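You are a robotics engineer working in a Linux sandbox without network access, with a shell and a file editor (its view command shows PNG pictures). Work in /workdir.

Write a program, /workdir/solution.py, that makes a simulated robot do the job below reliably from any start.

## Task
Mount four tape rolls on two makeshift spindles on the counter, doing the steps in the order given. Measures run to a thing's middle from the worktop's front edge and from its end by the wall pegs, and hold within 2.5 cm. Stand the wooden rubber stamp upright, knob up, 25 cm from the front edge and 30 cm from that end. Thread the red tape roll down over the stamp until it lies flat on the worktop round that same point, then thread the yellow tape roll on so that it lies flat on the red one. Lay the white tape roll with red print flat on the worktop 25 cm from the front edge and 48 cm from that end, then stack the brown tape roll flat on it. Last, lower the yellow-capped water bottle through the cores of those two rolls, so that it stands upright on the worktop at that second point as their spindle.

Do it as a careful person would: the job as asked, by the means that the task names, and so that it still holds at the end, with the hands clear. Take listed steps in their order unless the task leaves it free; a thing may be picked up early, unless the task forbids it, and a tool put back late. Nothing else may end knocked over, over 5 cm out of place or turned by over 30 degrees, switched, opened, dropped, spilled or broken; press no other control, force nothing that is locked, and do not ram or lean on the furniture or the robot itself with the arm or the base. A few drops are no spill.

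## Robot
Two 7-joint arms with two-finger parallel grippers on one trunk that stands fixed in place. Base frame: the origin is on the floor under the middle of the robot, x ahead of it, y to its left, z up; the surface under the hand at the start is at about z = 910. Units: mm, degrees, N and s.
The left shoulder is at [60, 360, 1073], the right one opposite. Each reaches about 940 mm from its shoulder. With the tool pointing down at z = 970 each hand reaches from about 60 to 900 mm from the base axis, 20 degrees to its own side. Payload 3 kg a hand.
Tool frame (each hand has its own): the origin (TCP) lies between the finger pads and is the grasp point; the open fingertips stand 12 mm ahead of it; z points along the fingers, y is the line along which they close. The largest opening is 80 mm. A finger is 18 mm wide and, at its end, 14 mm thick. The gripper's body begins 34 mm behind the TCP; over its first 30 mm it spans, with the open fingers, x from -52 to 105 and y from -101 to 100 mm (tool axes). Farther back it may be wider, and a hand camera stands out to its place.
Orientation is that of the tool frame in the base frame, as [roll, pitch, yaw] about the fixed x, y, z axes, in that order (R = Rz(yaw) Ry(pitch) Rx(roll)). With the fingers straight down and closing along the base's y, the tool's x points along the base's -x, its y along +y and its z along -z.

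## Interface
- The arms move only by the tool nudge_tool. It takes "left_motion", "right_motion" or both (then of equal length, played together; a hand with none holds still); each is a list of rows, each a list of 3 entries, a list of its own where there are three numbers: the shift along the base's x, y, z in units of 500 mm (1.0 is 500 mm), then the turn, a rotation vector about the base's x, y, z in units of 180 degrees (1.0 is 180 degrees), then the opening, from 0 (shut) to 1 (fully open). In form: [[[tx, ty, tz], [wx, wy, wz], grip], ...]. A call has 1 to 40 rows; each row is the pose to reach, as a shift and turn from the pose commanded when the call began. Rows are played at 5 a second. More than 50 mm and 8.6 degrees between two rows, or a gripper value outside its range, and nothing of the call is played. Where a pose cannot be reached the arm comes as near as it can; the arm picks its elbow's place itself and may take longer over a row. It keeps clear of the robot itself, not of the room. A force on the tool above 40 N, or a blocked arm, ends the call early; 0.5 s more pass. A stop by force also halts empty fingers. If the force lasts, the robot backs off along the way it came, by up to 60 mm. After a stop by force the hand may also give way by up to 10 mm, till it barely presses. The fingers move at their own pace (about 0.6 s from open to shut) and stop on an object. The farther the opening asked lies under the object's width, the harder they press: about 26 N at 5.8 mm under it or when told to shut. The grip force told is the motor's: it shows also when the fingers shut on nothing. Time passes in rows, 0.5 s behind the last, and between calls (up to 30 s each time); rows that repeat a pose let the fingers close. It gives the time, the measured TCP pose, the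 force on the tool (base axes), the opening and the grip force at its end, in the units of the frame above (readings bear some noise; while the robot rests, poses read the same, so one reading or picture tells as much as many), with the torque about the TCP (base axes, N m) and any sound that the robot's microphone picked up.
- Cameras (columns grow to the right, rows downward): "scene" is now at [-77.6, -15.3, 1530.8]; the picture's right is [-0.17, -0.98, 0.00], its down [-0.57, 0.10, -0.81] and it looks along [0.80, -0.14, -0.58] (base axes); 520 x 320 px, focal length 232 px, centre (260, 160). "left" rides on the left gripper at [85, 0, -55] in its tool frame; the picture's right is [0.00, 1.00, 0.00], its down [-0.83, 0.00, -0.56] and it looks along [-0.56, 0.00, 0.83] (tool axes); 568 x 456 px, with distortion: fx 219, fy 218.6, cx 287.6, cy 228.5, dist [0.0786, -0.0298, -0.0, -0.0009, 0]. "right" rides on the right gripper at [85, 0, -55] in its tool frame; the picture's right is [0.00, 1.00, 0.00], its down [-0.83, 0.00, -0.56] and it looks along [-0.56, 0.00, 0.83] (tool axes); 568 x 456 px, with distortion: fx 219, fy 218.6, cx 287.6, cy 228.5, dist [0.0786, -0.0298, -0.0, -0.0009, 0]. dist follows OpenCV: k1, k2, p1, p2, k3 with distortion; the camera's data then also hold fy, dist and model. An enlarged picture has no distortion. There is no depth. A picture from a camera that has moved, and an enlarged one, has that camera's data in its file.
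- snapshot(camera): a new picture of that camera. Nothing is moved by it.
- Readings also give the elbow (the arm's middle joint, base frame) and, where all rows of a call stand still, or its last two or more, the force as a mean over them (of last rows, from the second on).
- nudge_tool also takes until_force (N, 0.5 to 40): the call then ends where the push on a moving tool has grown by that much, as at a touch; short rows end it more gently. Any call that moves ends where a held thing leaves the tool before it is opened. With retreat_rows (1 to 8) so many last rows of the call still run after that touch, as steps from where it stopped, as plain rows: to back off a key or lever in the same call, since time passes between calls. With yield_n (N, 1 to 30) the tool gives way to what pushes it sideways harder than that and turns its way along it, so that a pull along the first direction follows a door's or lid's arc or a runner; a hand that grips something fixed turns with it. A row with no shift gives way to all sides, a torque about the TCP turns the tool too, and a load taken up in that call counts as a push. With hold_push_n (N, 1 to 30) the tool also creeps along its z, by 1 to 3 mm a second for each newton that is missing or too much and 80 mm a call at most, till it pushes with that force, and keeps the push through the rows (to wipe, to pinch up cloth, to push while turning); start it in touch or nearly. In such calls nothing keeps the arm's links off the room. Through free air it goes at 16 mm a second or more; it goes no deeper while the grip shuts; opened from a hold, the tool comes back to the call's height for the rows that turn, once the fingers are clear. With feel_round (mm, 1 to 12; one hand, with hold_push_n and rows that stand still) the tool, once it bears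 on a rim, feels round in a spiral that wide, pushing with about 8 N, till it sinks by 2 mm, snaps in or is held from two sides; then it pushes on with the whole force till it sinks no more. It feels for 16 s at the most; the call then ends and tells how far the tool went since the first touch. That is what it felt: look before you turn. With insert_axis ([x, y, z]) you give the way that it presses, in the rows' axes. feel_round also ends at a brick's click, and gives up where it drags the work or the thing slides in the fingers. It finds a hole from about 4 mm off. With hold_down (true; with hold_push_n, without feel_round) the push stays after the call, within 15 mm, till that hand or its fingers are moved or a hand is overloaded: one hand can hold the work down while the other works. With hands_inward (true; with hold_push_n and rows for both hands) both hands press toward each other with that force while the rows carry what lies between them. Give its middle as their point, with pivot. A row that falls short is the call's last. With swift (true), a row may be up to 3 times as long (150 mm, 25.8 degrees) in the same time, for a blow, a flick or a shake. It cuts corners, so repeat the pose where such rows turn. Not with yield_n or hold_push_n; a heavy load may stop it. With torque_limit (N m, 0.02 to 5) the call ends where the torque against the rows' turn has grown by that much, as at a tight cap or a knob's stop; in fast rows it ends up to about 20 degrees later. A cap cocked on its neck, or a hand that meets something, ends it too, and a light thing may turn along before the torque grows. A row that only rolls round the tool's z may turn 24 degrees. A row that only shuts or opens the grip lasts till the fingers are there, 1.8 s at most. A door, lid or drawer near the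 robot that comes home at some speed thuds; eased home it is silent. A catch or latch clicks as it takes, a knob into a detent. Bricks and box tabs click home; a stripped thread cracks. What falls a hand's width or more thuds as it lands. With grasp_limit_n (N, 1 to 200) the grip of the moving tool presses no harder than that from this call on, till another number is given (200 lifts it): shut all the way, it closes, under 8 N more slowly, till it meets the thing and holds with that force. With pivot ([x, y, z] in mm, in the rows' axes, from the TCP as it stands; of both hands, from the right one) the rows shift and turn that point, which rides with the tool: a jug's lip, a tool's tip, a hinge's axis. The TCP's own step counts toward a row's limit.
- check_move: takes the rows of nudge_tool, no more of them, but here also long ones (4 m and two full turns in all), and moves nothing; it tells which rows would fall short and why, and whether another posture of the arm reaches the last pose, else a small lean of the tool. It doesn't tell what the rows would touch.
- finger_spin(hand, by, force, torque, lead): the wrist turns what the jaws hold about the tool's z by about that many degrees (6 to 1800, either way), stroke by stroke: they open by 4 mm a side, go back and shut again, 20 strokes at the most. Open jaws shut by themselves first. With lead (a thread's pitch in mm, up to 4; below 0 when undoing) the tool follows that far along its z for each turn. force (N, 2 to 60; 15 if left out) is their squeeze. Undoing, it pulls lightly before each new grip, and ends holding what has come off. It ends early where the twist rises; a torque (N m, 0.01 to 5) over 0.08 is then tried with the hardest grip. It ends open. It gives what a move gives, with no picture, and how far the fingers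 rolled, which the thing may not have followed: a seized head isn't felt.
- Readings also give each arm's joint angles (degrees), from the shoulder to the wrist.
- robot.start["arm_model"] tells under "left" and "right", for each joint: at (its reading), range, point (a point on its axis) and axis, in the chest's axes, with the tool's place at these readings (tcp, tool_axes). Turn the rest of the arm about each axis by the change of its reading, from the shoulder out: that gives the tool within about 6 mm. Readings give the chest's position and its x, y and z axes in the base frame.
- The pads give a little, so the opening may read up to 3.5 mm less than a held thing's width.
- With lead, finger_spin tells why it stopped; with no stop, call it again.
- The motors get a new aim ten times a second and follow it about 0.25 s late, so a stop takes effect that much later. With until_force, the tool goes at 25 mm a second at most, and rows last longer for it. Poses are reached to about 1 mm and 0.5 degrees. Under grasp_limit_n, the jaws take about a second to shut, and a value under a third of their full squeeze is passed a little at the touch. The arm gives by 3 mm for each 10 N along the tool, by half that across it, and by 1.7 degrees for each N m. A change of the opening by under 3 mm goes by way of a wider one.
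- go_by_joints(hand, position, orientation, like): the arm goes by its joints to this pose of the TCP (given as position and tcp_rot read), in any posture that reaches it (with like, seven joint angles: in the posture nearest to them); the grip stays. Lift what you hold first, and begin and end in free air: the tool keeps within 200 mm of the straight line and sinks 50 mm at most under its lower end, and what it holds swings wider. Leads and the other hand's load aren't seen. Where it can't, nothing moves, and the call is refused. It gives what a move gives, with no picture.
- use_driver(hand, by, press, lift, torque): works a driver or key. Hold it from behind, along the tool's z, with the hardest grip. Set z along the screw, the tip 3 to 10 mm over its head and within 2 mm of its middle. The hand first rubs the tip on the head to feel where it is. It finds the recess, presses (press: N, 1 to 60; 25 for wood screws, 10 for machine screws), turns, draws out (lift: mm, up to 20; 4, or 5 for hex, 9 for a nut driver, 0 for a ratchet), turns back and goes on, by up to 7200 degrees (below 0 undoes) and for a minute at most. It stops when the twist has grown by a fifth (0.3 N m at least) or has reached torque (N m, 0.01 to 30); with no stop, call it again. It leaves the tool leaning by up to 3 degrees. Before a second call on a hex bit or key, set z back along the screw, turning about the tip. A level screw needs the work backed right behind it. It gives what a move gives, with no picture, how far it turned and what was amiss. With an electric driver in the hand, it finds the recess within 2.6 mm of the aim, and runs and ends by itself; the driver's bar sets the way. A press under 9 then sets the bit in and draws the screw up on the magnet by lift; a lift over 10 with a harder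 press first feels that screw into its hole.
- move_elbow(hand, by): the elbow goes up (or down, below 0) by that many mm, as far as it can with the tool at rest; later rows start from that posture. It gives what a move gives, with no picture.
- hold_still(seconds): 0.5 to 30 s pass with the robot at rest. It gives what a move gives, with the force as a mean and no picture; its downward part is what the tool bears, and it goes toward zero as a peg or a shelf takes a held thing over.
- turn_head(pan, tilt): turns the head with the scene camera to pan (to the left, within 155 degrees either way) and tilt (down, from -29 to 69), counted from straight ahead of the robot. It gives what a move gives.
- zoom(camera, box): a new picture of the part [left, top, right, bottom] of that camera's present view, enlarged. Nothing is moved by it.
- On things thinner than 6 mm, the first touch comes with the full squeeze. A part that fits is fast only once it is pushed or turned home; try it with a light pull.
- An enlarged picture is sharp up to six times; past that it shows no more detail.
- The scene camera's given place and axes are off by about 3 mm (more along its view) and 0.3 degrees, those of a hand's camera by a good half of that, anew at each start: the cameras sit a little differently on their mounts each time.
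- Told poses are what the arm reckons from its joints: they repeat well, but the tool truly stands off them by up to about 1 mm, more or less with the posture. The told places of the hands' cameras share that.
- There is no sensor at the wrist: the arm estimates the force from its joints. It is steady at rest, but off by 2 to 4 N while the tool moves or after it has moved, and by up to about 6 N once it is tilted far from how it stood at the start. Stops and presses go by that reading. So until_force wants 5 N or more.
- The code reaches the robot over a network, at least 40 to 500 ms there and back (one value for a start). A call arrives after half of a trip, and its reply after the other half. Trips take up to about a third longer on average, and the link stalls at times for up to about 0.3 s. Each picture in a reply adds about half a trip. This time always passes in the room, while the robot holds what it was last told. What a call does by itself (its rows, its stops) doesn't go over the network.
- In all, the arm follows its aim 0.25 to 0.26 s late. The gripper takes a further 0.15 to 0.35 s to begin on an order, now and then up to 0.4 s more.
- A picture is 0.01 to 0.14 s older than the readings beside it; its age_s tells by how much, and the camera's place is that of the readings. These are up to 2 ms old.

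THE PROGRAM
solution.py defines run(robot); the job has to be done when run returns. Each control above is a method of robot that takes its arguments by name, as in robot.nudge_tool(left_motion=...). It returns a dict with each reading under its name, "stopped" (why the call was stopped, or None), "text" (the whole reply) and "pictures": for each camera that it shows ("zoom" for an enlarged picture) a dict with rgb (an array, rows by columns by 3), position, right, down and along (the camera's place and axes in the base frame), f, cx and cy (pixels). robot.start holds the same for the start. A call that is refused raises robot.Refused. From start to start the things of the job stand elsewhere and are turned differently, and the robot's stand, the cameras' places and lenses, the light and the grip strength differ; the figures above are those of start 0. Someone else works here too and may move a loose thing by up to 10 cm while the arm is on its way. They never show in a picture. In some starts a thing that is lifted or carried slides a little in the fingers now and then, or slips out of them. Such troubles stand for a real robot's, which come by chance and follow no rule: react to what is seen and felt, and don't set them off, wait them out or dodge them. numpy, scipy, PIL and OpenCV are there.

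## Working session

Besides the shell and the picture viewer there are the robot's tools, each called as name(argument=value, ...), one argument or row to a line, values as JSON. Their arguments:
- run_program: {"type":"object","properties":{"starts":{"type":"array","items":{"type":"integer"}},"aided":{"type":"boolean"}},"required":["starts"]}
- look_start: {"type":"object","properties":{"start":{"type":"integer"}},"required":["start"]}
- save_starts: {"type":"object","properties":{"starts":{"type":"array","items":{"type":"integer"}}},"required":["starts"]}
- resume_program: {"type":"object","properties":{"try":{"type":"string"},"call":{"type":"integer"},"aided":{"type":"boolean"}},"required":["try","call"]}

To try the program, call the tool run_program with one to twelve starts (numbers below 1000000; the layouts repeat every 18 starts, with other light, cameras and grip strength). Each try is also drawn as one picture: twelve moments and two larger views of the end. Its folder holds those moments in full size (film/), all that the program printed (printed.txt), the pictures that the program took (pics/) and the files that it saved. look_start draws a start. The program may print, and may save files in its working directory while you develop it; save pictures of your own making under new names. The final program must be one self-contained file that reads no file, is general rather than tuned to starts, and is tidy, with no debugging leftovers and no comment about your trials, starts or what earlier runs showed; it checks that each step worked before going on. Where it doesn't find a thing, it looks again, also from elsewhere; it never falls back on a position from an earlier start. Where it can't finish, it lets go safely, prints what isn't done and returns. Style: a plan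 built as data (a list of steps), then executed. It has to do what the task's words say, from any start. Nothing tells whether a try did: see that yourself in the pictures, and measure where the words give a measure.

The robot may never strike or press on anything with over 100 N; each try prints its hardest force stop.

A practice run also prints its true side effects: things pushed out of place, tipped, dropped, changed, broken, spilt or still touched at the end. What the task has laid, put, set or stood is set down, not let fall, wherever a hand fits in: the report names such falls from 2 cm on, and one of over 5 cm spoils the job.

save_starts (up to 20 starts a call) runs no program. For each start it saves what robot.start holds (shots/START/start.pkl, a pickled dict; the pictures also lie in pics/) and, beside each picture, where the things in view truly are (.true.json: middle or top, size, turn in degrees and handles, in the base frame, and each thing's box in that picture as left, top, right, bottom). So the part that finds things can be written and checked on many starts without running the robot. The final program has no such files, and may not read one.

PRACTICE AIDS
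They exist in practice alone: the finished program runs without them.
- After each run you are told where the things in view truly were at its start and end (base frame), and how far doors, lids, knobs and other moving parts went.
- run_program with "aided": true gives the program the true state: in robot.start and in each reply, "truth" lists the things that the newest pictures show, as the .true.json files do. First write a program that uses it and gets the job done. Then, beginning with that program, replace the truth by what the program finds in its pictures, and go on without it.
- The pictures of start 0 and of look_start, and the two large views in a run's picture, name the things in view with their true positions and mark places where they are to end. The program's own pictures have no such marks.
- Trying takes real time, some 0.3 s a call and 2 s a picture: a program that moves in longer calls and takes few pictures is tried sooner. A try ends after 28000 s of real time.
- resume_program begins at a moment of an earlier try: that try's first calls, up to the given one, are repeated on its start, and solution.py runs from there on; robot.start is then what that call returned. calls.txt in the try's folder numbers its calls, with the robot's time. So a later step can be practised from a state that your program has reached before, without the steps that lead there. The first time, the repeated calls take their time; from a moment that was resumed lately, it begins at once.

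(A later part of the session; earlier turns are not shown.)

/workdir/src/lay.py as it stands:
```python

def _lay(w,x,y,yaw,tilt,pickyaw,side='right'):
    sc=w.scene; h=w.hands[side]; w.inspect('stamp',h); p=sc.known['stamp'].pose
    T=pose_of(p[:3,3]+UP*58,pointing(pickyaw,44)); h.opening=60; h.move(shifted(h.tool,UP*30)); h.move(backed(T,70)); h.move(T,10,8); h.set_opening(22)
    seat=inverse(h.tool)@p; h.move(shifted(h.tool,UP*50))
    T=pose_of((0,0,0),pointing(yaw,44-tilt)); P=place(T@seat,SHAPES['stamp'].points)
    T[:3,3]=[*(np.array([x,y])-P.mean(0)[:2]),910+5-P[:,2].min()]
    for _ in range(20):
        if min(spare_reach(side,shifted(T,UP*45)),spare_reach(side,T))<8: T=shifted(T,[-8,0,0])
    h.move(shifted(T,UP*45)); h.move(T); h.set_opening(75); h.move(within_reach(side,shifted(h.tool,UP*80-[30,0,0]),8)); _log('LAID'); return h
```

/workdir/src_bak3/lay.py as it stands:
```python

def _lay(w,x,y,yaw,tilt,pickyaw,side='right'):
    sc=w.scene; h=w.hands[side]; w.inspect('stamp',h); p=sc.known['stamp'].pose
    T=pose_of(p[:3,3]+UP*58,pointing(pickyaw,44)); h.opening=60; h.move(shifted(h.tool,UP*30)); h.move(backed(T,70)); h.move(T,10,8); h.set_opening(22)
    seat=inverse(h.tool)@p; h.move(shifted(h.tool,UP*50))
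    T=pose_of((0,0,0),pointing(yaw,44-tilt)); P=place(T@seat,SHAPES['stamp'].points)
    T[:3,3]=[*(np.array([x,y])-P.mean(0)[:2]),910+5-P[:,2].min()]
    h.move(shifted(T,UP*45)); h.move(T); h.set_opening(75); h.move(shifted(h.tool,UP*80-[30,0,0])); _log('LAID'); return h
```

```bash
cd /workdir && cat src/p5_job.py
```

```text
# ------------------------------------------------------------------------- what is known so far


@dataclass
class Sighting:
    pose: np.ndarray
    error: float = 99.0  # about how far off the pose may be
    side: str = None     # the hand that saw it


class Scene:
    """The worktop and the things on it, as last seen."""

    def __init__(self):
        self.known, self.corner, self.clutter = {}, None, np.zeros((0, 3))

    @property
    def poses(self):
        return {name: sighting.pose for name, sighting in self.known.items()}

    def accept(self, name, fit, side):
        """Take a fit over unless it only agrees with a sharper one."""
        old = self.known.get(name)
        if old is None or fit.error < 1.3 * old.error or moved(name, old.pose, fit.pose) > 2.5 * fit.error + old.error:
            self.known[name] = Sighting(fit.pose, fit.error, side)

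    def track(self, name, view, side, enough=0.5):
        """Look for a thing where it was last seen. Gives None if not enough of that place is in view to tell."""
        if name not in self.known:
            return False
        fit = settle(name, view, self.known[name].pose, self.poses)
        if convincing(fit):
            self.accept(name, fit, side)
            return True
        return False if fit.seen > enough and fit.support < 0.42 else None

    def find(self, name, views):
        """Look for a thing all over some pictures, each paired with the side of its hand."""
        for fallen in (False, True):
            fits = [(search(name, view, self.poses, fallen), side) for view, side in views]
            fits = [(fit, side) for fit, side in fits if convincing(fit, 0.4) and self.is_possible(name, fit.pose)]
            if fits:
                self.known.pop(name, None)
                self.accept(name, *max(fits, key=lambda each: merit(each[0]) / each[0].error ** 0.25))
                return True
        return False

    def is_possible(self, name, pose):
        """Whether a thing could be there: neither sunk in the worktop, nor afloat, nor inside another."""
        points = place(pose, SHAPES[name].points)
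        sunk = [SHAPES[other].contains(place(inverse(at), points), -3).mean()
                for other, at in self.poses.items() if other != name and self.known[other].error < 99]
        return WORKTOP_Z - 8 < points[:, 2].min() < WORKTOP_Z + 110 and max(sunk, default=0) < 0.1

    def watch(self, view, side, names):
        """Bring the named things up to date from one picture. Gives those that are gone from their places."""
        return [name for name in names if self.track(name, view, side) is False and not self.find(name, [(view, side)])]

    def spot(self, step):
        front, end = step.spot
        return pose_of(place(self.corner, np.array([front, -end, step.height])))

    def goal(self, step):
        """Where the step's thing is to go: on the spot, but centred on what it goes over or into."""
        goal = self.spot(step)
        if step.centre_on:
            goal[:2, 3] = self.known[step.centre_on].pose[:2, 3]
        return goal

    def is_done(self, step):
        if self.corner is None or not {step.thing, step.centre_on or step.thing} <= self.known.keys():
            return False
        pose, goal = self.known[step.thing].pose, self.goal(step)
        return (apart(pose, self.spot(step)) < 17 and tilt_of(pose) < 4 and abs(pose[2, 3] - goal[2, 3]) < 6
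                and apart(pose, goal) < {"stamp": 17, "white": 17, "brown": 5}.get(step.thing, 11))

    def overlapping(self, name, pose):
        """The other things that stand within a thing's footprint at this pose."""
        middle = middle_of(name, pose)[:2]
        return [other for other, at in self.poses.items() if other != name and
                np.linalg.norm(place(at, SHAPES[other].points)[:, :2] - middle, axis=1).min() < SHAPES[name].radius + 8]

    def headroom(self, name, pose):
        """How far a thing has to rise from this pose before it can go sideways."""
        if name == "bottle" and has_fallen(pose):  # lifted by its cap, it swings upright
            return SHAPES[name].height
        tops = [place(self.poses[other], SHAPES[other].points)[:, 2].max() for other in self.overlapping(name, pose)]
        return max([32] + [top + 14 - lowest(name, pose) for top in tops])

    def room(self, without=()):
        points = [place(at, SHAPES[name].points) for name, at in self.poses.items() if name not in without]
        return Room(np.vstack([np.zeros((0, 3)), *points]), self.clutter)

    def free_spots(self, name, near, radius):
        """Clear places on the worktop, away from both spindles, the nearest first."""
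        room = self.room([name])
        taken = cKDTree(np.vstack([room.things, room.clutter, np.zeros((1, 3))])[:, :2])
        spots = [pose_of(place(self.corner, np.array([front, -end, 0.0])))
                 for front, end in product(range(80, 330, 25), range(80, 760, 25))]
        spots = [spot for spot in spots if taken.query(spot[:2, 3])[0] > radius + 35
                 and min(apart(spot, self.spot(step)) for step in PLAN) > radius + 95]
        return sorted(spots, key=lambda spot: apart(spot, near))


def moved(name, before, after):
    axis = np.outer([0, SHAPES[name].height], UP)
    return np.linalg.norm(place(before, axis) - place(after, axis), axis=1).max()


# ------------------------------------------------------------------------------------- the work

PARKED = {"left": pose_of((500, 370, 1200), pointing(-35)), "right": pose_of((500, -420, 1200), pointing(35))}
LOOKOUTS = [
    ("left", pose_of((610, 190, 1190), pointing(0, -20))),
    ("left", PARKED["left"]),
    ("right", pose_of((540, -170, 1230), pointing(0, 5))),
    ("right", pose_of((640, -380, 1190), pointing(0, -5))),
    ("right", PARKED["right"]),
]
SPARE_LOOKOUTS = [
    ("left", pose_of((630, 290, 1170), pointing(0, -20))),
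    ("left", pose_of((660, 60, 1190), pointing(-20, -5))),
    ("right", pose_of((600, -100, 1200), pointing(0, -25))),
    ("right", pose_of((680, -250, 1200), pointing(25, 0))),
    ("right", pose_of((560, -450, 1220), pointing(-10, -15))),
]


@dataclass
class Choice:
    cost: float
    hand: Hand
    grip: Grip
    tool: np.ndarray


class Worker:
    def __init__(self, robot):
        self.hands = {side: Hand(robot, side) for side in SHOULDERS}
        self.scene = Scene()

    def other(self, hand):
        return self.hands["right" if hand.side == "left" else "left"]

    def look(self, hand):
        return hand.look(self.other(hand))

    def travel(self, hand, goal):
        room = self.scene.room([hand.load.name] if hand.load else [])
        for pose in room.route(hand, goal):
            hand.move(pose, step=24 if hand.load else 30)

    def park(self, hand):
        if np.linalg.norm(hand.tool - PARKED[hand.side]) > 5:
            self.travel(hand, PARKED[hand.side])
        if hand.opening != FULLY_OPEN:
            hand.set_opening(FULLY_OPEN)

    # Looking

    def survey(self):
        """Find the worktop's corner, all the things and the clutter, from more places if need be."""
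        scene, views = self.scene, []
        for hand in self.hands.values():
            if hand.tool[2, 3] < WORKTOP_Z + 230:
                self.park(hand)
        for lookouts in (LOOKOUTS, SPARE_LOOKOUTS):
            for side, pose in lookouts:
                hand = self.hands[side]
                if views:
                    self.park(self.other(hand))
                hand.opening = FULLY_OPEN
                self.travel(hand, pose)
                views.append((self.look(hand), side))
            missing = [name for name in SHAPES if not self.update(name, views)]
            for view, _ in views:
                if scene.corner is None:
                    scene.corner = find_corner(view, scene.poses)
            if not missing and scene.corner is not None:
                clutter = Clutter(scene.corner)
                for view, _ in views:
                    clutter.carve(view, scene.poses)
                scene.clutter = clutter.points()
                return
        for name in missing:
            scene.known.pop(name, None)
        if scene.corner is None:
            raise Trouble("the worktop's corner is not to be seen")

    def update(self, name, views):
        """Whether the thing is seen, at its old place or a new one, or else is hidden at its old place."""
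        results = [self.scene.track(name, view, side) for view, side in views]
        return True in results or False not in results or self.scene.find(name, views)

    def hover(self, name, choose):
        """Bring a hand over the grip that choose() gives, till a close look finds the thing under it."""
        for _ in range(5):
            if name not in self.scene.known:
                raise Trouble(f"the {name} is not to be seen")
            before, choice = self.scene.known[name].pose, choose()
            hand = choice.hand
            self.park(self.other(hand))
            hand.opening = choice.grip.opening
            self.travel(hand, backed(choice.tool, HOVER))
            view = self.look(hand)
            self.scene.known[name].error = 99.0
            if not (self.scene.track(name, view, hand.side) or self.scene.find(name, [(view, hand.side)])):
                self.survey()
                continue
            self.scene.watch(view, hand.side, [other for other in self.scene.known if other != name])
            after = self.scene.known[name].pose
            if moved(name, before, after) < 8:
                if tilt_of(before) + tilt_of(after) < 2:
                    choice.tool = shifted(choice.tool, after[:3, 3] - before[:3, 3])
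                else:
                    choice.tool = after @ inverse(before) @ choice.tool
                return choice
        raise Trouble(f"the {name} does not stay where it was seen")

    def inspect(self, name, hand):
        """Take a close look at a thing with this hand."""
        self.hover(name, lambda: self.choose_grip(name, None, [hand]))

    def feel_load(self, hand):
        """See how the load sits in the fingers now."""
        load, view = hand.load, self.look(hand)
        as_before = fit_thing(load.name, view, hand.tool @ load.seat, {}, FIXED)
        slips = [np.eye(4)]
        if as_before.support < 0.5:
            slips = [pose_of(UP * slide, turn("Y", swing)) for slide in (0, 20) for swing in (0, -20, 20, -40, 40)]
        fit = max((fit_thing(load.name, view, hand.tool @ slip @ load.seat, {}, LOOSE, reaches)
                   for slip, reaches in product(slips, (FINE, COARSE))), key=merit)
        doubt = 0.15 if load.name == "stamp" else -0.05  # the stamp's shaded knob and white label mislead a free fit
        if convincing(fit) and fit.support > as_before.support + doubt:
            load.seat = inverse(hand.tool) @ fit.pose
        self.scene.known[load.name] = Sighting(hand.tool @ load.seat)
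        return view

    # Choosing

    def choose_placing(self, name, side, seat, opening, goal):
        """The cheapest tool pose that has a thing, sitting so in the hand, upright at the goal; and its cost."""
        room = self.scene.room([name, *self.scene.overlapping(name, goal)])
        rise = UP * self.scene.headroom(name, goal)
        tools = [goal @ pose_of(rotation=turn("Z", angle)) @ inverse(seat) for angle in range(0, 360, 10)]
        return room.best(side, tools, opening, lambda tool: (shifted(tool, rise), backed(tool, HOVER)))

    def choose_grip(self, name, goal, hands=None):
        """The best hand, grip and tool pose to take a thing with and bring it to the goal, if there is one."""
        scene, pose = self.scene, self.scene.known[name].pose
        near = scene.overlapping(name, pose)
        on_stamp = name == "red" or "stamp" in near and pose[2, 3] < WORKTOP_Z + 25
        stacked = [other for other in near if apart(pose, scene.poses[other]) < 12 or goal is None]
        room = scene.room([] if has_fallen(pose) else [name, *stacked])
        rise = UP * scene.headroom(name, pose)
        level_at = np.degrees(np.arctan2(pose[2, 1], pose[2, 0]))
        choices = []
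        for hand, grip in product(hands or self.hands.values(), grips_for(name, pose, on_stamp)):
            tools = [grip.tool(pose, level_at + angle) for angle in range(0, 360, 10)]
            cost, tool = room.best(hand.side, [tool for tool in tools if abs(tool[2, 1]) < 0.2], grip.opening,
                                   lambda tool: (shifted(tool, rise), backed(tool, HOVER)))
            if goal is not None and cost < np.inf:
                cost += self.choose_placing(name, hand.side, inverse(tool) @ pose, grip.release, goal)[0]
            if cost < np.inf:
                stretch = np.linalg.norm(tool[:3, 3] - SHOULDERS[hand.side]) / 30
                choices.append(Choice(cost + grip.cost + stretch, hand, grip, tool))
        if not choices:
            raise Trouble(f"no hand can get at the {name}")
        return min(choices, key=lambda choice: choice.cost)

    # Handling

    def pick_up(self, name, choice):
        hand, pose = choice.hand, self.scene.known[name].pose
        if not (hand.move(backed(choice.tool, HOVER - 15)) and hand.move(choice.tool, step=10, guard=8)):
            raise Trouble(f"the fingers met something on the way to the {name}")
        hand.set_opening(choice.grip.squeeze)
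        if not hand.holds():
            hand.set_opening(choice.grip.opening)
            raise Trouble(f"the fingers missed the {name}")
        hand.load = Load(name, choice.grip, inverse(hand.tool) @ pose, pose)
        rise = self.scene.headroom(name, pose)
        if not hand.move(shifted(hand.tool, UP * rise), step=12, guard=20 if rise > 40 else None):
            raise Trouble(f"the {name} is caught on something")
        if name == "bottle" and has_fallen(pose):
            hand.set_opening(0)
            hand.load.seat = inverse(hand.tool) @ pose_of(hand.tool[:3, 3] - choice.grip.at)
        self.feel_load(hand)

    def aim(self, hand, tool, goal):
        """The pose nearest to this tool pose that has the load upright at the goal."""
        rotation = level(tool @ hand.load.seat) @ tool[:3, :3]
        return pose_of(goal[:3, 3] - rotation @ hand.load.seat[:3, 3], rotation)

    def bring_over(self, hand, goal):
        """Carry the load until it hangs over the goal; gives the picture taken there."""
        load = hand.load
        _, tool = self.choose_placing(load.name, hand.side, load.seat, load.grip.release, goal)
        if tool is None:
            raise Trouble(f"the hand has no room to set the {load.name} down")
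        self.travel(hand, shifted(tool, UP * self.scene.headroom(load.name, goal)))
        return self.feel_load(hand)

    def lower(self, hand, goal):
        """Let the load down until it rests at the goal. If it rests on something too soon, lift it again."""
        load = hand.load
        tool = self.aim(hand, hand.tool, goal)
        above = shifted(tool, UP * self.scene.headroom(load.name, goal))
        hand.move(above, step=10)
        if hand.move(shifted(tool, UP * 10), step=10, guard=7):
            if load.name == "stamp":  # too light to be felt as it lands; the fingers slide down its knob
                hand.play([shifted(tool, UP * z) for z in (7, 4, 1, -2, -2)], until_force=6)
                return True
            if "stamp" in self.scene.overlapping(load.name, goal) and goal[2, 3] < WORKTOP_Z + 25:
                tool = shifted(tool, 3 * unit((tool[:3, 3] - goal[:3, 3]) * [1, 1, 0]))  # spares the knob
                hand.move(shifted(tool, UP * 10))
            hand.move(shifted(tool, -8 * UP), step=3, guard=6)
        self.feel_load(hand)
        if (hand.tool @ load.seat)[2, 3] < goal[2, 3] + 5:
            return True
        hand.move(above, step=10)
        self.feel_load(hand)
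        return False

    def let_go(self, hand):
        pose = hand.tool @ hand.load.seat
        load = hand.release()
        self.withdraw(hand)
        seat = WORKTOP_Z + ROLL_HEIGHT * round((pose[2, 3] - WORKTOP_Z) / ROLL_HEIGHT)
        self.scene.known[load.name] = Sighting(pose_of([*pose[:2, 3], seat], level(pose) @ pose[:3, :3]))
        view = self.look(hand)
        if not self.scene.track(load.name, view, hand.side):
            raise Trouble(f"the {load.name} is not where it was set down")
        if self.scene.watch(view, hand.side, [name for name in self.scene.known if name != load.name]):
            self.survey()

    def put_aside(self, hand):
        """Set the load down on a clear part of the worktop."""
        load = hand.load
        spots = self.scene.free_spots(load.name, load.haven, SHAPES[load.name].radius)
        usable = (spot for spot in spots
                  if self.choose_placing(load.name, hand.side, load.seat, load.grip.release, spot)[0] < 40)
        for spot in islice(usable, 3):
            self.bring_over(hand, spot)
            if self.lower(hand, spot):
                return self.let_go(hand)
        return self.lay_down(hand)

    def lay_down(self, hand):
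        """Put down a load that the hand cannot hold upright: as nearly so as it can, and near the robot."""
        load, room = hand.load, self.scene.room([hand.load.name])
        spots = self.scene.free_spots(load.name, shifted(load.haven, [-150, 0, 0]), 55)[:3]
        options = [(np.inf, None)]
        for spot, yaw, lean in product(spots, range(0, 360, 20), range(-45, 51, 5)):
            pose = pose_of(rotation=pointing(yaw, lean)) @ load.seat
            foot = [*middle_of(load.name, pose)[:2], lowest(load.name, pose)]
            tool = pose_of(spot[:3, 3] - foot, pointing(yaw, lean))
            if spare_reach(hand.side, backed(tool, HOVER)) > 3:
                cost = room.cost(hand.side, tool, load.grip.release, load)
                options.append((cost + 3 * tilt_of(pose) + 20 * pose[0, 2], tool))
        cost, tool = min(options, key=itemgetter(0))
        if cost == np.inf:
            raise Trouble(f"there is no place to put the {load.name}")
        self.travel(hand, shifted(tool, UP * 32))
        self.put_down_here(hand)
        self.withdraw(hand)
        self.survey()

    def put_down_here(self, hand):
        """Lower the load straight down to the worktop, or on to what is under it, and open the fingers."""
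        self.feel_load(hand)
        name, seat = hand.load.name, hand.load.seat
        hand.move(shifted(hand.tool, UP * (WORKTOP_Z + 3 - lowest(name, hand.tool @ seat))), step=8, guard=6)
        self.scene.known[name] = Sighting(hand.tool @ seat)
        hand.release()

    def withdraw(self, hand):
        """Draw an empty hand back from whatever is between or under its fingers."""
        hand.move(within_reach(hand.side, backed(hand.tool, HOVER), 0), step=15)

    def clear_away(self, name, haven):
        """Move a thing to a clear part of the worktop, as near to the haven as the hand gets."""
        choice = self.hover(name, lambda: self.choose_grip(name, None))
        self.pick_up(name, choice)
        choice.hand.load.haven = haven
        self.put_aside(choice.hand)

    def in_the_way(self, step):
        """The uppermost thing that has to be moved before the step can be done, if there is one."""
        scene = self.scene
        earlier = [each.thing for each in PLAN[:PLAN.index(step)]]
        pose = scene.known[step.thing].pose
        names = [name for name in scene.overlapping(step.thing, scene.goal(step)) if name not in earlier]
        names += [name for name in scene.overlapping(step.thing, pose) if name not in earlier
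                  and apart(scene.poses[name], pose) < 45 and scene.poses[name][2, 3] > pose[2, 3] - 10 and name != "stamp"]
        return max(names, key=lambda name: middle_of(name, scene.poses[name])[2], default=None)

    def carry_out(self, step):
        scene, name = self.scene, step.thing
        if name not in scene.known:
            raise Trouble(f"the {name} is not to be seen")
        blocker = name if has_fallen(scene.poses[name]) else self.in_the_way(step)
        if blocker:
            return self.clear_away(blocker, scene.poses[blocker])
        try:
            hand = self.choose_grip(name, scene.goal(step)).hand
        except Trouble:  # no hand manages both ends of the way, so go part of it
            return self.clear_away(name, scene.goal(step))
        if step.centre_on and (scene.known[step.centre_on].side != hand.side or scene.known[step.centre_on].error > 2):
            self.inspect(step.centre_on, hand)
        choice = self.hover(name, lambda: self.choose_grip(name, scene.goal(step)))
        if self.next_step() is not step or self.in_the_way(step):
            return None
        hand = choice.hand
        self.pick_up(name, choice)
        for _ in range(3):
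            view = self.bring_over(hand, scene.goal(step))
            others = [other for other in scene.known if other != name]
            watcher = self.other(hand)
            gone = scene.watch(view, hand.side, others) + scene.watch(self.look(watcher), watcher.side, others)
            if step.height and scene.track(step.centre_on, view, hand.side, enough=0.25) is False:
                gone.append(step.centre_on)
            if step.centre_on in gone or self.next_step(name) is not step or self.in_the_way(step):
                raise Trouble(f"things have moved while the {name} was on its way")
            if self.lower(hand, scene.goal(step)):
                return self.let_go(hand)
        raise Trouble(f"the {name} does not go down into its place")

    def next_step(self, in_hand=None):
        return next((step for step in PLAN if step.thing == in_hand or not self.scene.is_done(step)), None)

    def free_hands(self):
        """After trouble: put down what is held, and draw the hands back from the things."""
        for hand in self.hands.values():
            if hand.load:
                try:
                    self.put_aside(hand)
                except Trouble as trouble:
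                    print(f"Trouble: {trouble}.")
            if hand.load:
                self.put_down_here(hand)
            if hand.tool[2, 3] < WORKTOP_Z + 230:
                self.withdraw(hand)


def execute(worker):
    """Do the first step of the plan that is not done, till a last look round finds them all done."""
    attempts, surveyed, upset = Counter(), False, False
    while max(attempts.values(), default=0) < 10:
        step = worker.next_step()
        attempts[step] += 1
        try:
            if upset:
                worker.free_hands()
            if upset or worker.scene.corner is None or step is None:
                worker.survey()
                upset = False
                if worker.next_step() is None:
                    return
            else:
                worker.carry_out(step)
        except Trouble as trouble:
            print(f"Trouble: {trouble}.")
            upset = True
    worker.free_hands()


def run(robot):
    worker = Worker(robot)
    try:
        execute(worker)
        for hand in worker.hands.values():
            worker.park(hand)
    except Trouble as trouble:
        print(f"Trouble: {trouble}.")
    undone = [step.words for step in PLAN if not worker.scene.is_done(step)]
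    print("Not done: " + "; ".join(undone) + "." if undone else "All steps are done.")
```

```bash
cd /workdir && cat t_fall.py; cat mkfault.py; tail -40 runs/025_start5/log.txt | cut -c1-220
```

```text
from lib import *
import types
def worker(d):
    V=pickle.load(open(d+'/views.pkl','rb'))
    P=[v['poses'] for v in V['views'] if len(v['poses'])==6][0]
    w=Worker.__new__(Worker); w.scene=Scene(); w.scene.corner=V['corner']; w.scene.clutter=V['clutter']
    w.hands={s:types.SimpleNamespace(side=s,tool=PARKED[s],load=None,opening=80) for s in SHOULDERS}
    for n,p in P.items(): w.scene.known[n]=Sighting(p,1,'left')
    return w
def laid(name,posture,xy,yaw):
    R=turn('Z',yaw)@posture[:3,:3]; m=R@(UP*SHAPES[name].height/2)
    return pose_of([xy[0]-m[0],xy[1]-m[1],910+posture[2,3]],R)
if __name__=='__main__':
  name=sys.argv[1]
  for d in sys.argv[2:]:
    w=worker('runs/'+d); sc=w.scene; step=[s for s in PLAN if s.thing==name][0]
    for s in PLAN[:PLAN.index(step)]: sc.known[s.thing].pose=sc.spot(s)
    a=sc.known[name].pose[:2,3].copy(); b=sc.goal(step)[:2,3]
    for share in ((0.3,1.15) if name=='stamp' else (0.1,)):
      for k,po in enumerate(SHAPES[name].fallen):
        out=''; t=time.time()
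        for yaw in range(0,360,30) if SHAPES[name].kind!='roll' else range(90,271,15):
            sc.known[name].pose=laid(name,po,a+share*(b-a),yaw)
            try: c=w.choose_grip(name,None); out+=' %s%4d'%(c.hand.side[0],c.grip.lean)
            except Trouble: out+='     .'
        print(d[4:],(a+share*(b-a)).round(),k,out,'%.1f'%(time.time()-t),flush=True)
import sys,pickle,json
tab={}
for a in sys.argv[1:]:
    s,f=a.split('=',1); tab[round(pickle.load(open(f'/workdir/shots/{s}/start.pkl','rb'))['left_position'][0],0)]=f.split(',')
open('/workdir/src/fault.py','w').write('_TAB=%r\n'%tab+open('/workdir/src/lay.py').read()+'''
_F=[]
_run2=run
def run(robot):
    x=robot.start['left_position'][0]; k=min(_TAB,key=lambda k:abs(k-x))
    if abs(k-x)<1.5: _F.extend(f.split(':') for f in _TAB[k])
    _log('FAULTS',_F); _run2(robot)
_bo=Worker.bring_over
def _bring(self,hand,goal):
    for f in _F:
        if f[0]=='drop' and f[1]==hand.load.name:   # drop:name:share:height:tilt
            _F.remove(f); share,h,tilt=map(float,f[2:5]); load=hand.load
            now=hand.tool@load.seat; p=now[:3,3]+share*(goal[:3,3]-now[:3,3]); 
            R=hand.tool[:3,:3]@turn('Y',-tilt); T=pose_of((0,0,0),R); P=place(T@load.seat,SHAPES[load.name].points)
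            T[:3,3]=[*(p[:2]-P.mean(0)[:2]),910+h-P[:,2].min()]
            hand.move(shifted(hand.tool,UP*max(T[2,3]-hand.tool[2,3],0))); hand.move(T); _log('FAULT drop',f)
            o=hand.opening; hand.set_opening(min(hand.width+25,80)); hand.play([hand.tool]*3); hand.set_opening(o); hand.move(shifted(hand.tool,UP*5))
        if f[0]=='fool2' and f[1]==hand.load.name:  # the thing under it is elsewhere than believed
            _F.remove(f); k=self.scene.known[f[2]]; k.pose=shifted(k.pose,[float(f[3]),float(f[4]),0]); goal=shifted(goal,[float(f[3]),float(f[4]),0]); _log('FAULT',f)
    return _bo(self,hand,goal)
Worker.bring_over=_bring
_ho=Worker.hover
def _hover(self,name,choose):
    for f in _F:
        if f[0]=='fool' and f[1]==name:
            _F.remove(f); k=self.scene.known[name]; k.pose=shifted(k.pose,[float(f[2]),float(f[3]),0]); _log('FAULT',f)
    return _ho(self,name,choose)
Worker.hover=_hover
_co=Worker.carry_out
class _End(BaseException): pass
def _carry(self,step):
    for f in _F:
        if f[0]=='lay' and step.thing=='stamp':   # lay:x:y:yaw:tilt:pickyaw:side
            _F.remove(f); _lay(self,*map(float,f[1:6]),f[6]); raise Trouble('FAULT laid')
        if f[0]=='until' and step.thing==f[1]: raise _End()
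    return _co(self,step)
Worker.carry_out=_carry
_ex=execute
def execute(w):
    try: _ex(w)
    except _End: pass
''')
149  204.2 PRINT Trouble: no hand can get at the white.
149  204.2  free_hands
149  204.2 SURVEY
150  208.0    mv l 12 [ 609.6  190.6 1190.3] yaw -0 lean 20 q7 17/19 rch 57 w 79.8 gf 0.1 F [1.5, -2.5, 2.6] g  
151  208.0    look left
152  211.1    mv l 12 [ 500.4  370.  1200.3] yaw -35 lean 0 q7 -36/-36 rch 229 w 79.8 gf 0.1 F [1.3, -1.4, 0.8] g  
153  211.1    look left
154  213.8    mv r 10 [ 540.6 -169.6 1230.3] yaw 0 lean 5 q7 15/21 rch 167 w 80.0 gf 0.0 F [0.0, -0.4, 0.3] g  
155  213.8    look right
156  216.3    mv r 9 [ 639.8 -380.5 1190.3] yaw 0 lean 5 q7 0/-2 rch 106 w 80.0 gf 0.0 F [0.0, 0.7, 1.1] g  
157  216.3    look right
158  218.8    mv r 9 [ 499.8 -419.4 1198.8] yaw 35 lean 0 q7 -49/-43 rch 225 w 80.0 gf 0.0 F [1.3, 0.7, 0.0] g  
159  218.8    look right
159  218.8       (saw) brown [ 785.5 -384.4  910.1] t0.0 sup 0.99 seen 1.00 err 1.9 ERR [ 0.5 -2.4  0.1] truetilt 0
159  218.8       saw bottle [ 836.2 -210.2  909.6] t0.0 sup 0.94 seen 1.00 err 3.4 ERR [ 2.2 -1.3 -0.4] truetilt 0
159  218.8   corner [479. 298. 910.] t0.0 yaw 0.0 clutter 6112 cpu 1.2
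159  218.8 STEP white
159  218.8  clear_away white
159  218.8 PRINT Trouble: no hand can get at the white.
159  218.8  free_hands
159  218.8 SURVEY
160  222.9    mv l 12 [ 609.8  189.8 1189.8] yaw 0 lean 20 q7 18/20 rch 57 w 79.8 gf 0.0 F [-0.6, -1.4, 2.2] g  
161  222.9    look left
162  226.2    mv l 12 [ 500.3  369.7 1200.1] yaw -35 lean 0 q7 -36/-36 rch 226 w 79.8 gf 0.0 F [0.0, -0.6, 2.3] g  
163  226.2    look left
164  228.9    mv r 10 [ 539.9 -170.2 1230.9] yaw 0 lean 5 q7 12/21 rch 167 w 80.0 gf 0.1 F [0.2, 0.2, 1.0] g  
165  228.9    look right
166  231.4    mv r 9 [ 641.  -379.9 1189.6] yaw 0 lean 4 q7 1/-2 rch 106 w 80.0 gf 0.0 F [0.0, 0.1, 1.1] g  
167  231.4    look right
168  234.0    mv r 9 [ 499.5 -420.2 1200. ] yaw 35 lean 0 q7 -53/-43 rch 226 w 80.0 gf 0.0 F [0.6, 0.7, -0.5] g  
169  234.0    look right
169  234.0       (saw) brown [ 785.5 -384.5  910.1] t0.0 sup 1.00 seen 1.00 err 1.9 ERR [ 0.5 -2.4  0.1] truetilt 0
169  234.0       saw bottle [ 836.1 -210.2  909.5] t0.0 sup 0.94 seen 1.00 err 3.4 ERR [ 2.1 -1.3 -0.5] truetilt 0
169  234.0   corner [479. 298. 910.] t0.0 yaw 0.0 clutter 6114 cpu 1.4
169  234.0 STEP white
169  234.0  clear_away white
169  234.0 PRINT Trouble: no hand can get at the white.
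169  234.0  free_hands
169  234.0 PRINT Not done: lay the white roll on the second point; stack the brown roll on the white one; lower the bottle through both cores.
169  234.0 END {'red': '[727.9  -3.2 909.8] t0.0', 'yellow': '[727.7  -3.9 960. ] t0.0', 'brown': '[ 784.9 -383.4  910.3] t0.0', 'stamp': '[727.7   1.5 909.9] t0.0', 'bottle': '[ 836.1 -210.2  909.5] t0.0', 'white': '[ 9
```

```bash
cd /workdir && grep -n -E "white|PRINT|FAULT|STEP|END" runs/025_start5/log.txt | cut -c1-330 | sed -n 1,60p; tail -1 runs/025_start5/log.txt; cat src/dev.py | cut -c1-200
```

```text
1:  0    0.0 FAULTS [['drop', 'brown', '0.7', '70', '0'], ['until', 'bottle']]
20: 11   14.8       saw white [ 609.8 -327.6  909.8] t0.0 sup 0.99 seen 1.00 err 1.3 ERR [-0.2 -1.6 -0.2] truetilt 0
21: 11   14.8       find white True cpu 1.1
27: 11   14.8 STEP stamp
44: 21   32.4       (saw) white [ 610.  -328.3  909.6] t0.0 sup 0.97 seen 1.00 err 1.9 ERR [ 0.  -2.3 -0.4] truetilt 0
56: 28   40.2 STEP red
75: 39   54.5       (saw) white [ 610.  -328.3  909.7] t0.0 sup 0.96 seen 1.00 err 1.9 ERR [-0.  -2.3 -0.3] truetilt 0
91: 48   66.4 STEP yellow
112: 59   79.8       (saw) white [ 610.1 -328.2  909.7] t0.0 sup 0.97 seen 1.00 err 1.9 ERR [ 0.1 -2.2 -0.3] truetilt 0
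128: 67   88.7 STEP white
129: 67   88.7   grip white right (0, -43.7, 36) 0 cost 19.5 cpu 0.4
130: 67   88.7   grip white right (0, -43.7, 36) 0 cost 19.5 cpu 0.4
135: 71   98.2       saw white [ 609.9 -326.6  910. ] t0.0 sup 0.83 seen 0.93 err 0.9 ERR [-0.1 -0.6  0. ] truetilt 0
136: 71   98.2  pick_up white
142: 76  105.4       held white tcp in thing [  6.8 -43.6  34.2] [ 609.6 -327.5  943.1] t0.8 sup 0.98 ERR [-0.4 -0.2  1.1] truetilt 0
145: 78  108.0       held white tcp in thing [  7.  -42.7  34.4] [ 729.7 -181.7  941.4] t0.4 sup 0.91 ERR [0.5 0.3 0.4] truetilt 0
152: 83  112.6       held white tcp in thing [  6.8 -43.   34.4] [ 730.5 -182.3  911.4] t0.1 sup 0.92 ERR [ 0.5 -0.4  0.4] truetilt 1
159: 87  116.5       saw white [ 729.  -182.4  910. ] t0.0 sup 0.92 seen 0.94 err 0.9 ERR [-0.  -0.4  0. ] truetilt 0
161: 87  116.5 STEP brown
167: 89  120.1       (saw) white [ 729.  -182.8  909.6] t0.0 sup 0.91 seen 1.00 err 1.8 ERR [-0.  -0.8 -0.4] truetilt 0
177: 96  130.3 FAULT drop ['drop', 'brown', '0.7', '70', '0']
188:104  138.9       MISSED white 0.23943661971830985
189:104  138.9 PRINT Trouble: things have moved while the brown was on its way.
210:115  154.1       MISSED white 0.23770491803278687
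211:115  154.1       saw white [ 908.5 -245.9  910. ] t0.0 sup 0.60 seen 0.45 err 3.0 ERR [123.5 136.1   0. ] truetilt 0
212:115  154.1       find white True cpu 0.2
232:129  174.9 STEP white
233:129  174.9  clear_away white
234:129  174.9 PRINT Trouble: no hand can get at the white.
250:139  189.5 STEP white
251:139  189.5  clear_away white
252:139  189.5 PRINT Trouble: no hand can get at the white.
268:149  204.2 STEP white
269:149  204.2  clear_away white
270:149  204.2 PRINT Trouble: no hand can get at the white.
286:159  218.8 STEP white
287:159  218.8  clear_away white
288:159  218.8 PRINT Trouble: no hand can get at the white.
304:169  234.0 STEP white
305:169  234.0  clear_away white
306:169  234.0 PRINT Trouble: no hand can get at the white.
308:169  234.0 PRINT Not done: lay the white roll on the second point; stack the brown roll on the white one; lower the bottle through both cores.
309:169  234.0 END {'red': '[727.9  -3.2 909.8] t0.0', 'yellow': '[727.7  -3.9 960. ] t0.0', 'brown': '[ 784.9 -383.4  910.3] t0.0', 'stamp': '[727.7   1.5 909.9] t0.0', 'bottle': '[ 836.1 -210.2  909.5] t0.0', 'white': '[ 908.5 -245.9  910. ] t0.0'} cpu 21
169  234.0 END {'red': '[727.9  -3.2 909.8] t0.0', 'yellow': '[727.7  -3.9 960. ] t0.0', 'brown': '[ 784.9 -383.4  910.3] t0.0', 'stamp': '[727.7   1.5 909.9] t0.0', 'bottle': '[ 836.1 -210.2  909.5] t0.0', 'white': '[ 908.5 -245.9  910. ] t0.0'} cpu 21


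# ======================= DEV PATCH (not in the final program) =======================
import time as _time, pickle as _pickle, builtins as _b, traceback as _tb
np.set_printoptions(precision=1, suppress=True, linewidth=200)
_LOG = open('log.txt', 'w'); _S = dict(n=0, t=0, truth=[], views=[])
def _log(*a): _LOG.write('%3d %6.1f ' % (_S['n'], _S['t']) + ' '.join(str(x) for x in a) + '\n'); _LOG.flush()
def print(*a): _log('PRINT', *a); _b.print(*a)
def _p(T): return '%s t%.1f' % (T[:3, 3], tilt_of(T))
def _true(name, pose):
    key = {'roll': 'tape roll', 'stamp': 'rubber stamp', 'bottle': 'water bottle'}[SHAPES[name].kind]
    m = place(pose, UP * {'roll': 25, 'stamp': 39, 'bottle': 106}[SHAPES[name].kind])
    c = [t for t in _S['truth'] if t['name'] == key]
    if not c: return ''
    t = min(c, key=lambda t: np.linalg.norm(m - t['centre']))
    return 'ERR %s truetilt %s' % (m - t['centre'], t['tilt'])
class _R:
    def __init__(s, r): s._r = r; s.start = r.start; s.Refused = r.Refused
    def __getattr__(s, k):
        def f(**a):
            _S['n'] += 1
            r = getattr(s._r, k)(**a)
            _S['t'] = r.get('time', _S['t']); _S['truth'] = r.get('truth', _S['truth'])
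            if k == 'nudge_tool':
                h = 'left' if 'left_motion' in a else 'right'
                ex = [l for l in r['text'].split('\n') if not l.startswith(('time', 'left', 'right', 'chest', 'head', 'stopped'))]
                T = pose_of(r[h + '_position'], Rotation.from_euler('xyz', r[h + '_tcp_rot'], degrees=True).as_matrix())
                _log('   mv', h[0], len(a[h + '_motion']), T[:3, 3], 'yaw %.0f lean %.0f q7 %.0f/%.0f rch %.0f' % (yaw_of(h, T), 180 - tilt_of(T), r[h + '_joint angles'][6], last_joint(h, T), spare_re
            return r
        return f
def _wrap(cls, name, before=None, after=None):
    old = getattr(cls, name)
    def new(self, *a, **k):
        if before: before(self, *a, **k)
        t = _time.process_time(); r = old(self, *a, **k)
        if after: after(self, r, _time.process_time() - t, *a, **k)
        return r
    setattr(cls, name, new)
def _look(self, v, dt, other):
    _log('   look', self.side)
    _S['views'].append(dict(n=_S['n'], side=self.side, white=self.white, shift=self.tool[:3, :3] @ self.camera_offset, tool=self.tool, width=self.width, clear=np.packbits(v.clear > 0), load=self.load 
_wrap(Hand, 'look', after=_look)
def _acc(self, r, dt, name, fit, side):
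    took = self.known[name].pose is fit.pose
    if took or fit.error < 2: _log('      saw' if took else '      (saw)', name, _p(fit.pose), 'sup %.2f seen %.2f err %.1f' % (fit.support, fit.seen, fit.error), _true(name, fit.pose))
_wrap(Scene, 'accept', after=_acc)
_wrap(Scene, 'track', after=lambda s, r, dt, n, v, side, **k: r is False and n in s.known and _log('      MISSED', n, settle(n, v, s.known[n].pose, s.poses).support))
_wrap(Scene, 'find', after=lambda s, r, dt, n, v: _log('      find', n, r, 'cpu %.1f' % dt))
_wrap(Worker, 'survey', before=lambda s: _log('SURVEY'), after=lambda s, r, dt: _log('  corner', _p(s.scene.corner), 'yaw %.1f' % np.degrees(s.scene.corner[1, 0]), 'clutter', len(s.scene.clutter), 'cp
_wrap(Worker, 'carry_out', before=lambda s, st: _log('STEP', st.thing))
_wrap(Worker, 'choose_grip', after=lambda s, c, dt, *a: _log('  grip', a[0], c.hand.side, c.grip.at, c.grip.lean, 'cost %.1f cpu %.1f' % (c.cost, dt)))
_wrap(Room, 'route', after=lambda s, r, dt, h, g: (len(r) > 1 or dt > 1) and _log('  route', len(r), 'cpu %.1f' % dt))
_wrap(Worker, 'feel_load', after=lambda s, v, dt, h: _log('      held', h.load.name, 'tcp in thing', inverse(h.load.seat)[:3, 3], _p(h.tool @ h.load.seat), 'sup %.2f' % fit_thing(h.load.name, v, h.too
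for _n in ('inspect', 'clear_away', 'put_aside', 'free_hands', 'lower', 'let_go', 'pick_up'):
    _wrap(Worker, _n, before=lambda s, *a, _n=_n: _log(' ' + _n, *[x for x in a if isinstance(x, str)]))
_wrap(Worker, '__init__', before=lambda s, r: _S.update(w=s))
_run = run
def run(robot):
    try: _run(_R(robot))
    except Exception:
        _log('CRASH', _tb.format_exc()); raise
    finally:
        sc = _S['w'].scene
        _log('END', {n: _p(p) for n, p in sc.poses.items()}, 'cpu %.0f' % _time.process_time())
        _pickle.dump(dict(views=_S['views'], clutter=_S.get('clutter'), corner=sc.corner), open('views.pkl', 'wb'))
```

```bash
cd /workdir && cat src/p2_find.py
```

```text
# ------------------------------------------------------------------------------ finding things

REGION = ((350, 1200), (-750, 600))  # all that the arms can reach, in x and y


def plan_grid(cell, z):
    x, y = np.meshgrid(*(np.arange(*span, cell, dtype=float) for span in REGION), indexing="ij")
    return np.stack([x, y, np.full_like(x, z)], -1)


def middle_of(name, pose):
    return place(pose, UP * SHAPES[name].height / 2)


def lowest(name, pose):
    return place(pose, SHAPES[name].points)[:, 2].min()


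def in_line(name, view, pose, things):
    """The other things that stand near the line of sight to this one."""
    sight = unit(middle_of(name, pose) - view.position)
    return {other: at for other, at in things.items() if other != name and
            np.linalg.norm(np.cross(middle_of(other, at) - view.position, sight))
            < 50 + (SHAPES[name].height + SHAPES[other].height) / 2 + SHAPES[other].radius}


def has_colour(name, view, pose, others):
    """Whether the thing's colour shows at this pose; None if no coloured part would be in view."""
    shape, eye = SHAPES[name], place(inverse(pose), view.position)
    spots = shape.spots
    if shape.kind == "roll":
        on_side = (spots[:, 2] > 0) & (spots[:, 2] < ROLL_HEIGHT)
        normals = unit(np.where(on_side[:, None], spots * [1, 1, 0], (spots - ROLL_HEIGHT / 2) * UP))
        spots = spots[(unit(eye - spots) * normals).sum(1) > 0.15]
    spots = place(pose, spots)
    pixels = view.project(spots[view.shows(spots, others)])
    colour = view.saturation < 0.22 if name == "white" else view.coloured(shape.hue)
    return pick(colour, pixels).mean() > 0.4 if len(pixels) > 5 else None


def fit_thing(name, view, pose, things, slack=RESTING, reaches=FINE):
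    """The thing near this pose. The fit has no support if the colour there is not the thing's."""
    others = in_line(name, view, pose, things)
    fit = fit_outline(lambda at: edges_of(name, view, at), view, others, pose, UP * SHAPES[name].height / 2,
                      slack, reaches)
    coloured = has_colour(name, view, fit.pose, others)
    return fit if coloured else Fit(fit.pose, seen=0.0 if coloured is None else fit.seen)


def convincing(fit, seen=0.25):
    return fit.support > 0.58 and fit.seen > seen


def merit(fit):
    return fit.support * min(fit.seen, 0.6) ** 0.5


def settle(name, view, pose, things):
    """The thing near this pose: resting as the pose has it or, if that fits much worse, any way up."""
    fit = fit_thing(name, view, pose, things)
    if fit.support < 0.8 and fit.seen > 0.3:
        loose = fit_thing(name, view, pose, things, LOOSE, COARSE)
        seat = WORKTOP_Z + ROLL_HEIGHT * max(round((loose.pose[2, 3] - WORKTOP_Z) / ROLL_HEIGHT), 0)
        if tilt_of(loose.pose) < 10:
            upright = pose_of([*loose.pose[:2, 3], seat], level(loose.pose) @ loose.pose[:3, :3])
            fit = max(fit, fit_thing(name, view, upright, things), key=merit)
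        plain = loose.grain < 1.2 and loose.seen > 0.6 or tilt_of(loose.pose) > 10 or loose.pose[2, 3] > seat + 12
        sunk = lowest(name, loose.pose) < WORKTOP_Z - 2.5 * loose.grain - 1
        if plain and not sunk and loose.support > max(fit.support + 0.15, 0.72) and loose.seen > 0.3:
            fit = loose
    return fit


def flat_roll_guesses(name, view):
    """Poses at which the picture shows a round hole in a face of the roll's colour."""
    cell = 3
    points = plan_grid(cell, WORKTOP_Z + ROLL_HEIGHT)
    face = np.log(view.rgb.mean(2) + 0.1) if name == "white" else view.coloured(SHAPES[name].hue).astype(np.float32)
    face = sample(face, view.project(points))
    slopes = np.array([ndimage.gaussian_filter(face, 0.8, order=order) for order in ((1, 0), (0, 1))])
    slopes *= view.shows(points) / (np.linalg.norm(slopes, axis=0) + 0.04)
    spokes = np.mgrid[-16:17, -16:17] * float(cell)
    radius = np.linalg.norm(spokes, axis=0) + 1e-6
    band = np.exp(-((radius - (CORE_RADIUS if name == "white" else TAPE_RADIUS)) / 2.5) ** 2)
    votes = sum(cv2.filter2D(slope, -1, spoke / radius * band / band.sum()) for slope, spoke in zip(slopes, spokes))
    peaks = (votes == ndimage.maximum_filter(votes, 15)) & (votes > 0.12)
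    return [pose_of(point - UP * ROLL_HEIGHT) for point in points[peaks][np.argsort(-votes[peaks])[:8]]]


def painted(name, view, pose):
    """Where in the picture a thing at this pose would show its colour."""
    mask = np.zeros_like(view.clear)
    parts = [(part, 1) for part in SHAPES[name].tinted]
    if SHAPES[name].kind == "roll":
        parts.append((ring(TAPE_RADIUS, ROLL_HEIGHT * (place(inverse(pose), view.position)[2] > 25), 24), 0))
    for part, value in parts:
        cv2.fillConvexPoly(mask, cv2.convexHull(view.project(place(pose, part)).round().astype(np.int32)), value)
    return (mask & view.clear) > 0


def yaws_to_try(shape, posture):
    """Either face of a fallen roll may count as its top; the one toward the robot is taken."""
    if tilt_of(posture):
        return range(90, 271, 15) if shape.kind == "roll" else range(0, 360, 15)
    return range(0, 180, 30) if shape.kind == "stamp" else [0]


def blob_guesses(name, view, postures, others):
    """Poses, in the given postures, that best cover the patches of the thing's colour."""
    shape = SHAPES[name]
    unexplained = view.without([place(at, part) for other, at in others.items() for part in SHAPES[other].tinted
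                                if other != name and abs(SHAPES[other].hue[0] - shape.hue[0]) < 15])
    colour = view.coloured(shape.hue) & (unexplained > 0)
    count, labels, stats, middles = cv2.connectedComponentsWithStats(
        cv2.morphologyEx(colour.astype(np.uint8), cv2.MORPH_CLOSE, np.ones((3, 3))))
    anchor = np.mean([(part.min(0) + part.max(0)) / 2 for part in shape.tinted], axis=0)
    guesses = []
    for label in [label for label in np.argsort(-stats[:, 4]) if label and stats[label, 4] > 15][:8]:
        for posture in postures:
            point = view.at_height(middles[label], WORKTOP_Z + place(posture, anchor)[2])
            if not all(low < value < high for value, (low, high) in zip(point, REGION)):
                continue
            for yaw in yaws_to_try(shape, posture):
                rotation = turn("Z", yaw) @ posture[:3, :3]
                pose = pose_of(point - rotation @ anchor, rotation)
                mask = painted(name, view, pose)
                overlap = (mask & colour).sum() / (mask | (labels == label)).sum()
                guesses.append((overlap + label_share(name, view, pose), pose))
    return [pose for overlap, pose in sorted(guesses, key=lambda guess: -guess[0])[:8] if overlap > 0.05]


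def label_share(name, view, pose):
    """How much of a bottle's white label shows where it should."""
    if SHAPES[name].kind != "bottle":
        return 0.0
    pixels = view.project(place(pose, lathe([(12, 70), (12, 85), (12, 100)], 8)))
    return np.mean(pick(view.rgb, pixels).min(1) > 1.1)


def search(name, view, things, fallen=False):
    """The best fit of a thing anywhere in a picture, standing as it should or fallen over."""
    shape = SHAPES[name]
    others = {other: at for other, at in things.items() if other != name}
    if fallen:
        guesses = blob_guesses(name, view, shape.fallen, others)
    elif shape.kind == "roll":
        stacked = [shifted(at, UP * ROLL_HEIGHT) for other, at in others.items() if SHAPES[other].kind == "roll"]
        guesses = [pose for pose in flat_roll_guesses(name, view) + stacked if has_colour(name, view, pose, {})]
    else:
        guesses = blob_guesses(name, view, [np.eye(4)], others)
    fits = sorted((fit_thing(name, view, pose, others, reaches=COARSE) for pose in guesses), key=merit)
    return max((settle(name, view, fit.pose, others) for fit in fits[-2:]), key=merit, default=Fit(np.eye(4)))


# ------------------------------------------------------------------- the worktop and its clutter


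def bare_grey(view, things):
    """Where a picture is light and grey, and where neither the robot nor one of the things is in the way."""
    grey = (view.saturation < 0.2) & (cv2.GaussianBlur(view.rgb.mean(2), (0, 0), 2) > 0.55)
    return grey, view.without([place(at, SHAPES[name].points * 1.1) for name, at in things.items()]) > 0


def sharpest_line(view, clear, frame, across, along):
    """The offset, near a frame's origin, of the sharpest edge that runs from there, and its sharpness."""
    offsets = np.arange(-30.0, 31.0)
    pixels = view.project(place(frame, offsets[:, None, None] * across + np.arange(15, 480, 3)[:, None] * along))
    logs = ndimage.uniform_filter1d(np.log(sample(view.rgb, pixels) + 0.1), 9, axis=1)
    change = np.sqrt(np.linalg.norm(ndimage.gaussian_filter1d(logs, 2, axis=0, order=1), axis=2))
    sharpness = ((change - np.percentile(change, 70)) * ndimage.minimum_filter(pick(clear, pixels), 5)).mean(1)
    return offsets[sharpness.argmax()], sharpness.max()


def find_corner(view, things):
    """Frame at the worktop's front corner by the wall pegs (on the robot's left), with x pointing to the
    back. The worktop is told by its grey speckle. None unless the picture shows the corner from above."""
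    grey, clear = bare_grey(view, things)
    logs = np.log(view.rgb.mean(2) + 0.1)
    speckle = np.abs(cv2.GaussianBlur(logs, (0, 0), 1) - cv2.GaussianBlur(logs, (0, 0), 2.2))
    level = np.percentile(np.r_[speckle[grey & clear], 0], 75) * 0.5
    speckled = cv2.blur((speckle > level).astype(np.float32), (13, 13)) > 0.5
    votes = np.where(grey & speckled, 1, -1) * clear

    def quadrant(yaw):
        points = plan_grid(5, WORKTOP_Z) @ turn("Z", yaw).T
        totals = pick(votes, view.project(points))[::-1].cumsum(0)[::-1].cumsum(1)
        return totals.max(), pose_of(points.reshape(-1, 3)[totals.argmax()], turn("Z", yaw))

    def edges(yaw):
        frame, (back, left, _) = rough @ pose_of(rotation=turn("Z", yaw)), np.eye(3)
        front, sharp_front = sharpest_line(view, clear, frame, back, -left)
        end, sharp_end = sharpest_line(view, clear, frame, left, back)
        return sharp_front + sharp_end, frame @ pose_of((front, end, 0))

    def vote(xs, ys):
        points = place(corner, np.array(list(product(range(*xs, 4), range(*ys, 4), [0]))))
        cast = pick(votes, view.project(points))
        return cast.sum() / max(np.count_nonzero(cast), len(cast) / 4)

    rough = max(map(quadrant, range(-12, 13)), key=itemgetter(0))[1]
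    corner = max(map(edges, np.arange(-3, 3.1, 0.2)), key=itemgetter(0))[1]
    x, y, _ = place(inverse(corner), view.position)
    inside = min(vote((10, 50), (-400, -10)), vote((10, 200), (-50, -10)))
    outside = max(vote((-60, -20), (-400, 0)), vote((-60, 120), (20, 60)))
    return corner if x > -20 > y and inside > 0.5 and outside < -0.5 else None


class Clutter:
    """Room that may be taken up by things outside the job: dark or coloured from wherever it is seen."""

    def __init__(self, corner):
        heights = np.arange(5, 170, 15)
        cells = np.stack([plan_grid(12, WORKTOP_Z + z) for z in heights], 2)
        x, y, _ = np.moveaxis(place(inverse(corner), cells[:, :, 0]), -1, 0)
        self.cells = cells[(x > 12) & (y < -12)]
        self.marked = np.zeros(self.cells.shape[:2], bool)
        self.free = np.zeros_like(self.marked)

    def carve(self, view, things):
        pixels = view.project(self.cells)
        grey, clear = (pick(mask, pixels) for mask in bare_grey(view, things))
        seen = view.shows(self.cells) & clear
        self.marked |= seen & ~grey
        self.free |= seen & grey

    def points(self):
        return self.cells[np.cumprod(self.marked & ~self.free, axis=1) > 0]
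```

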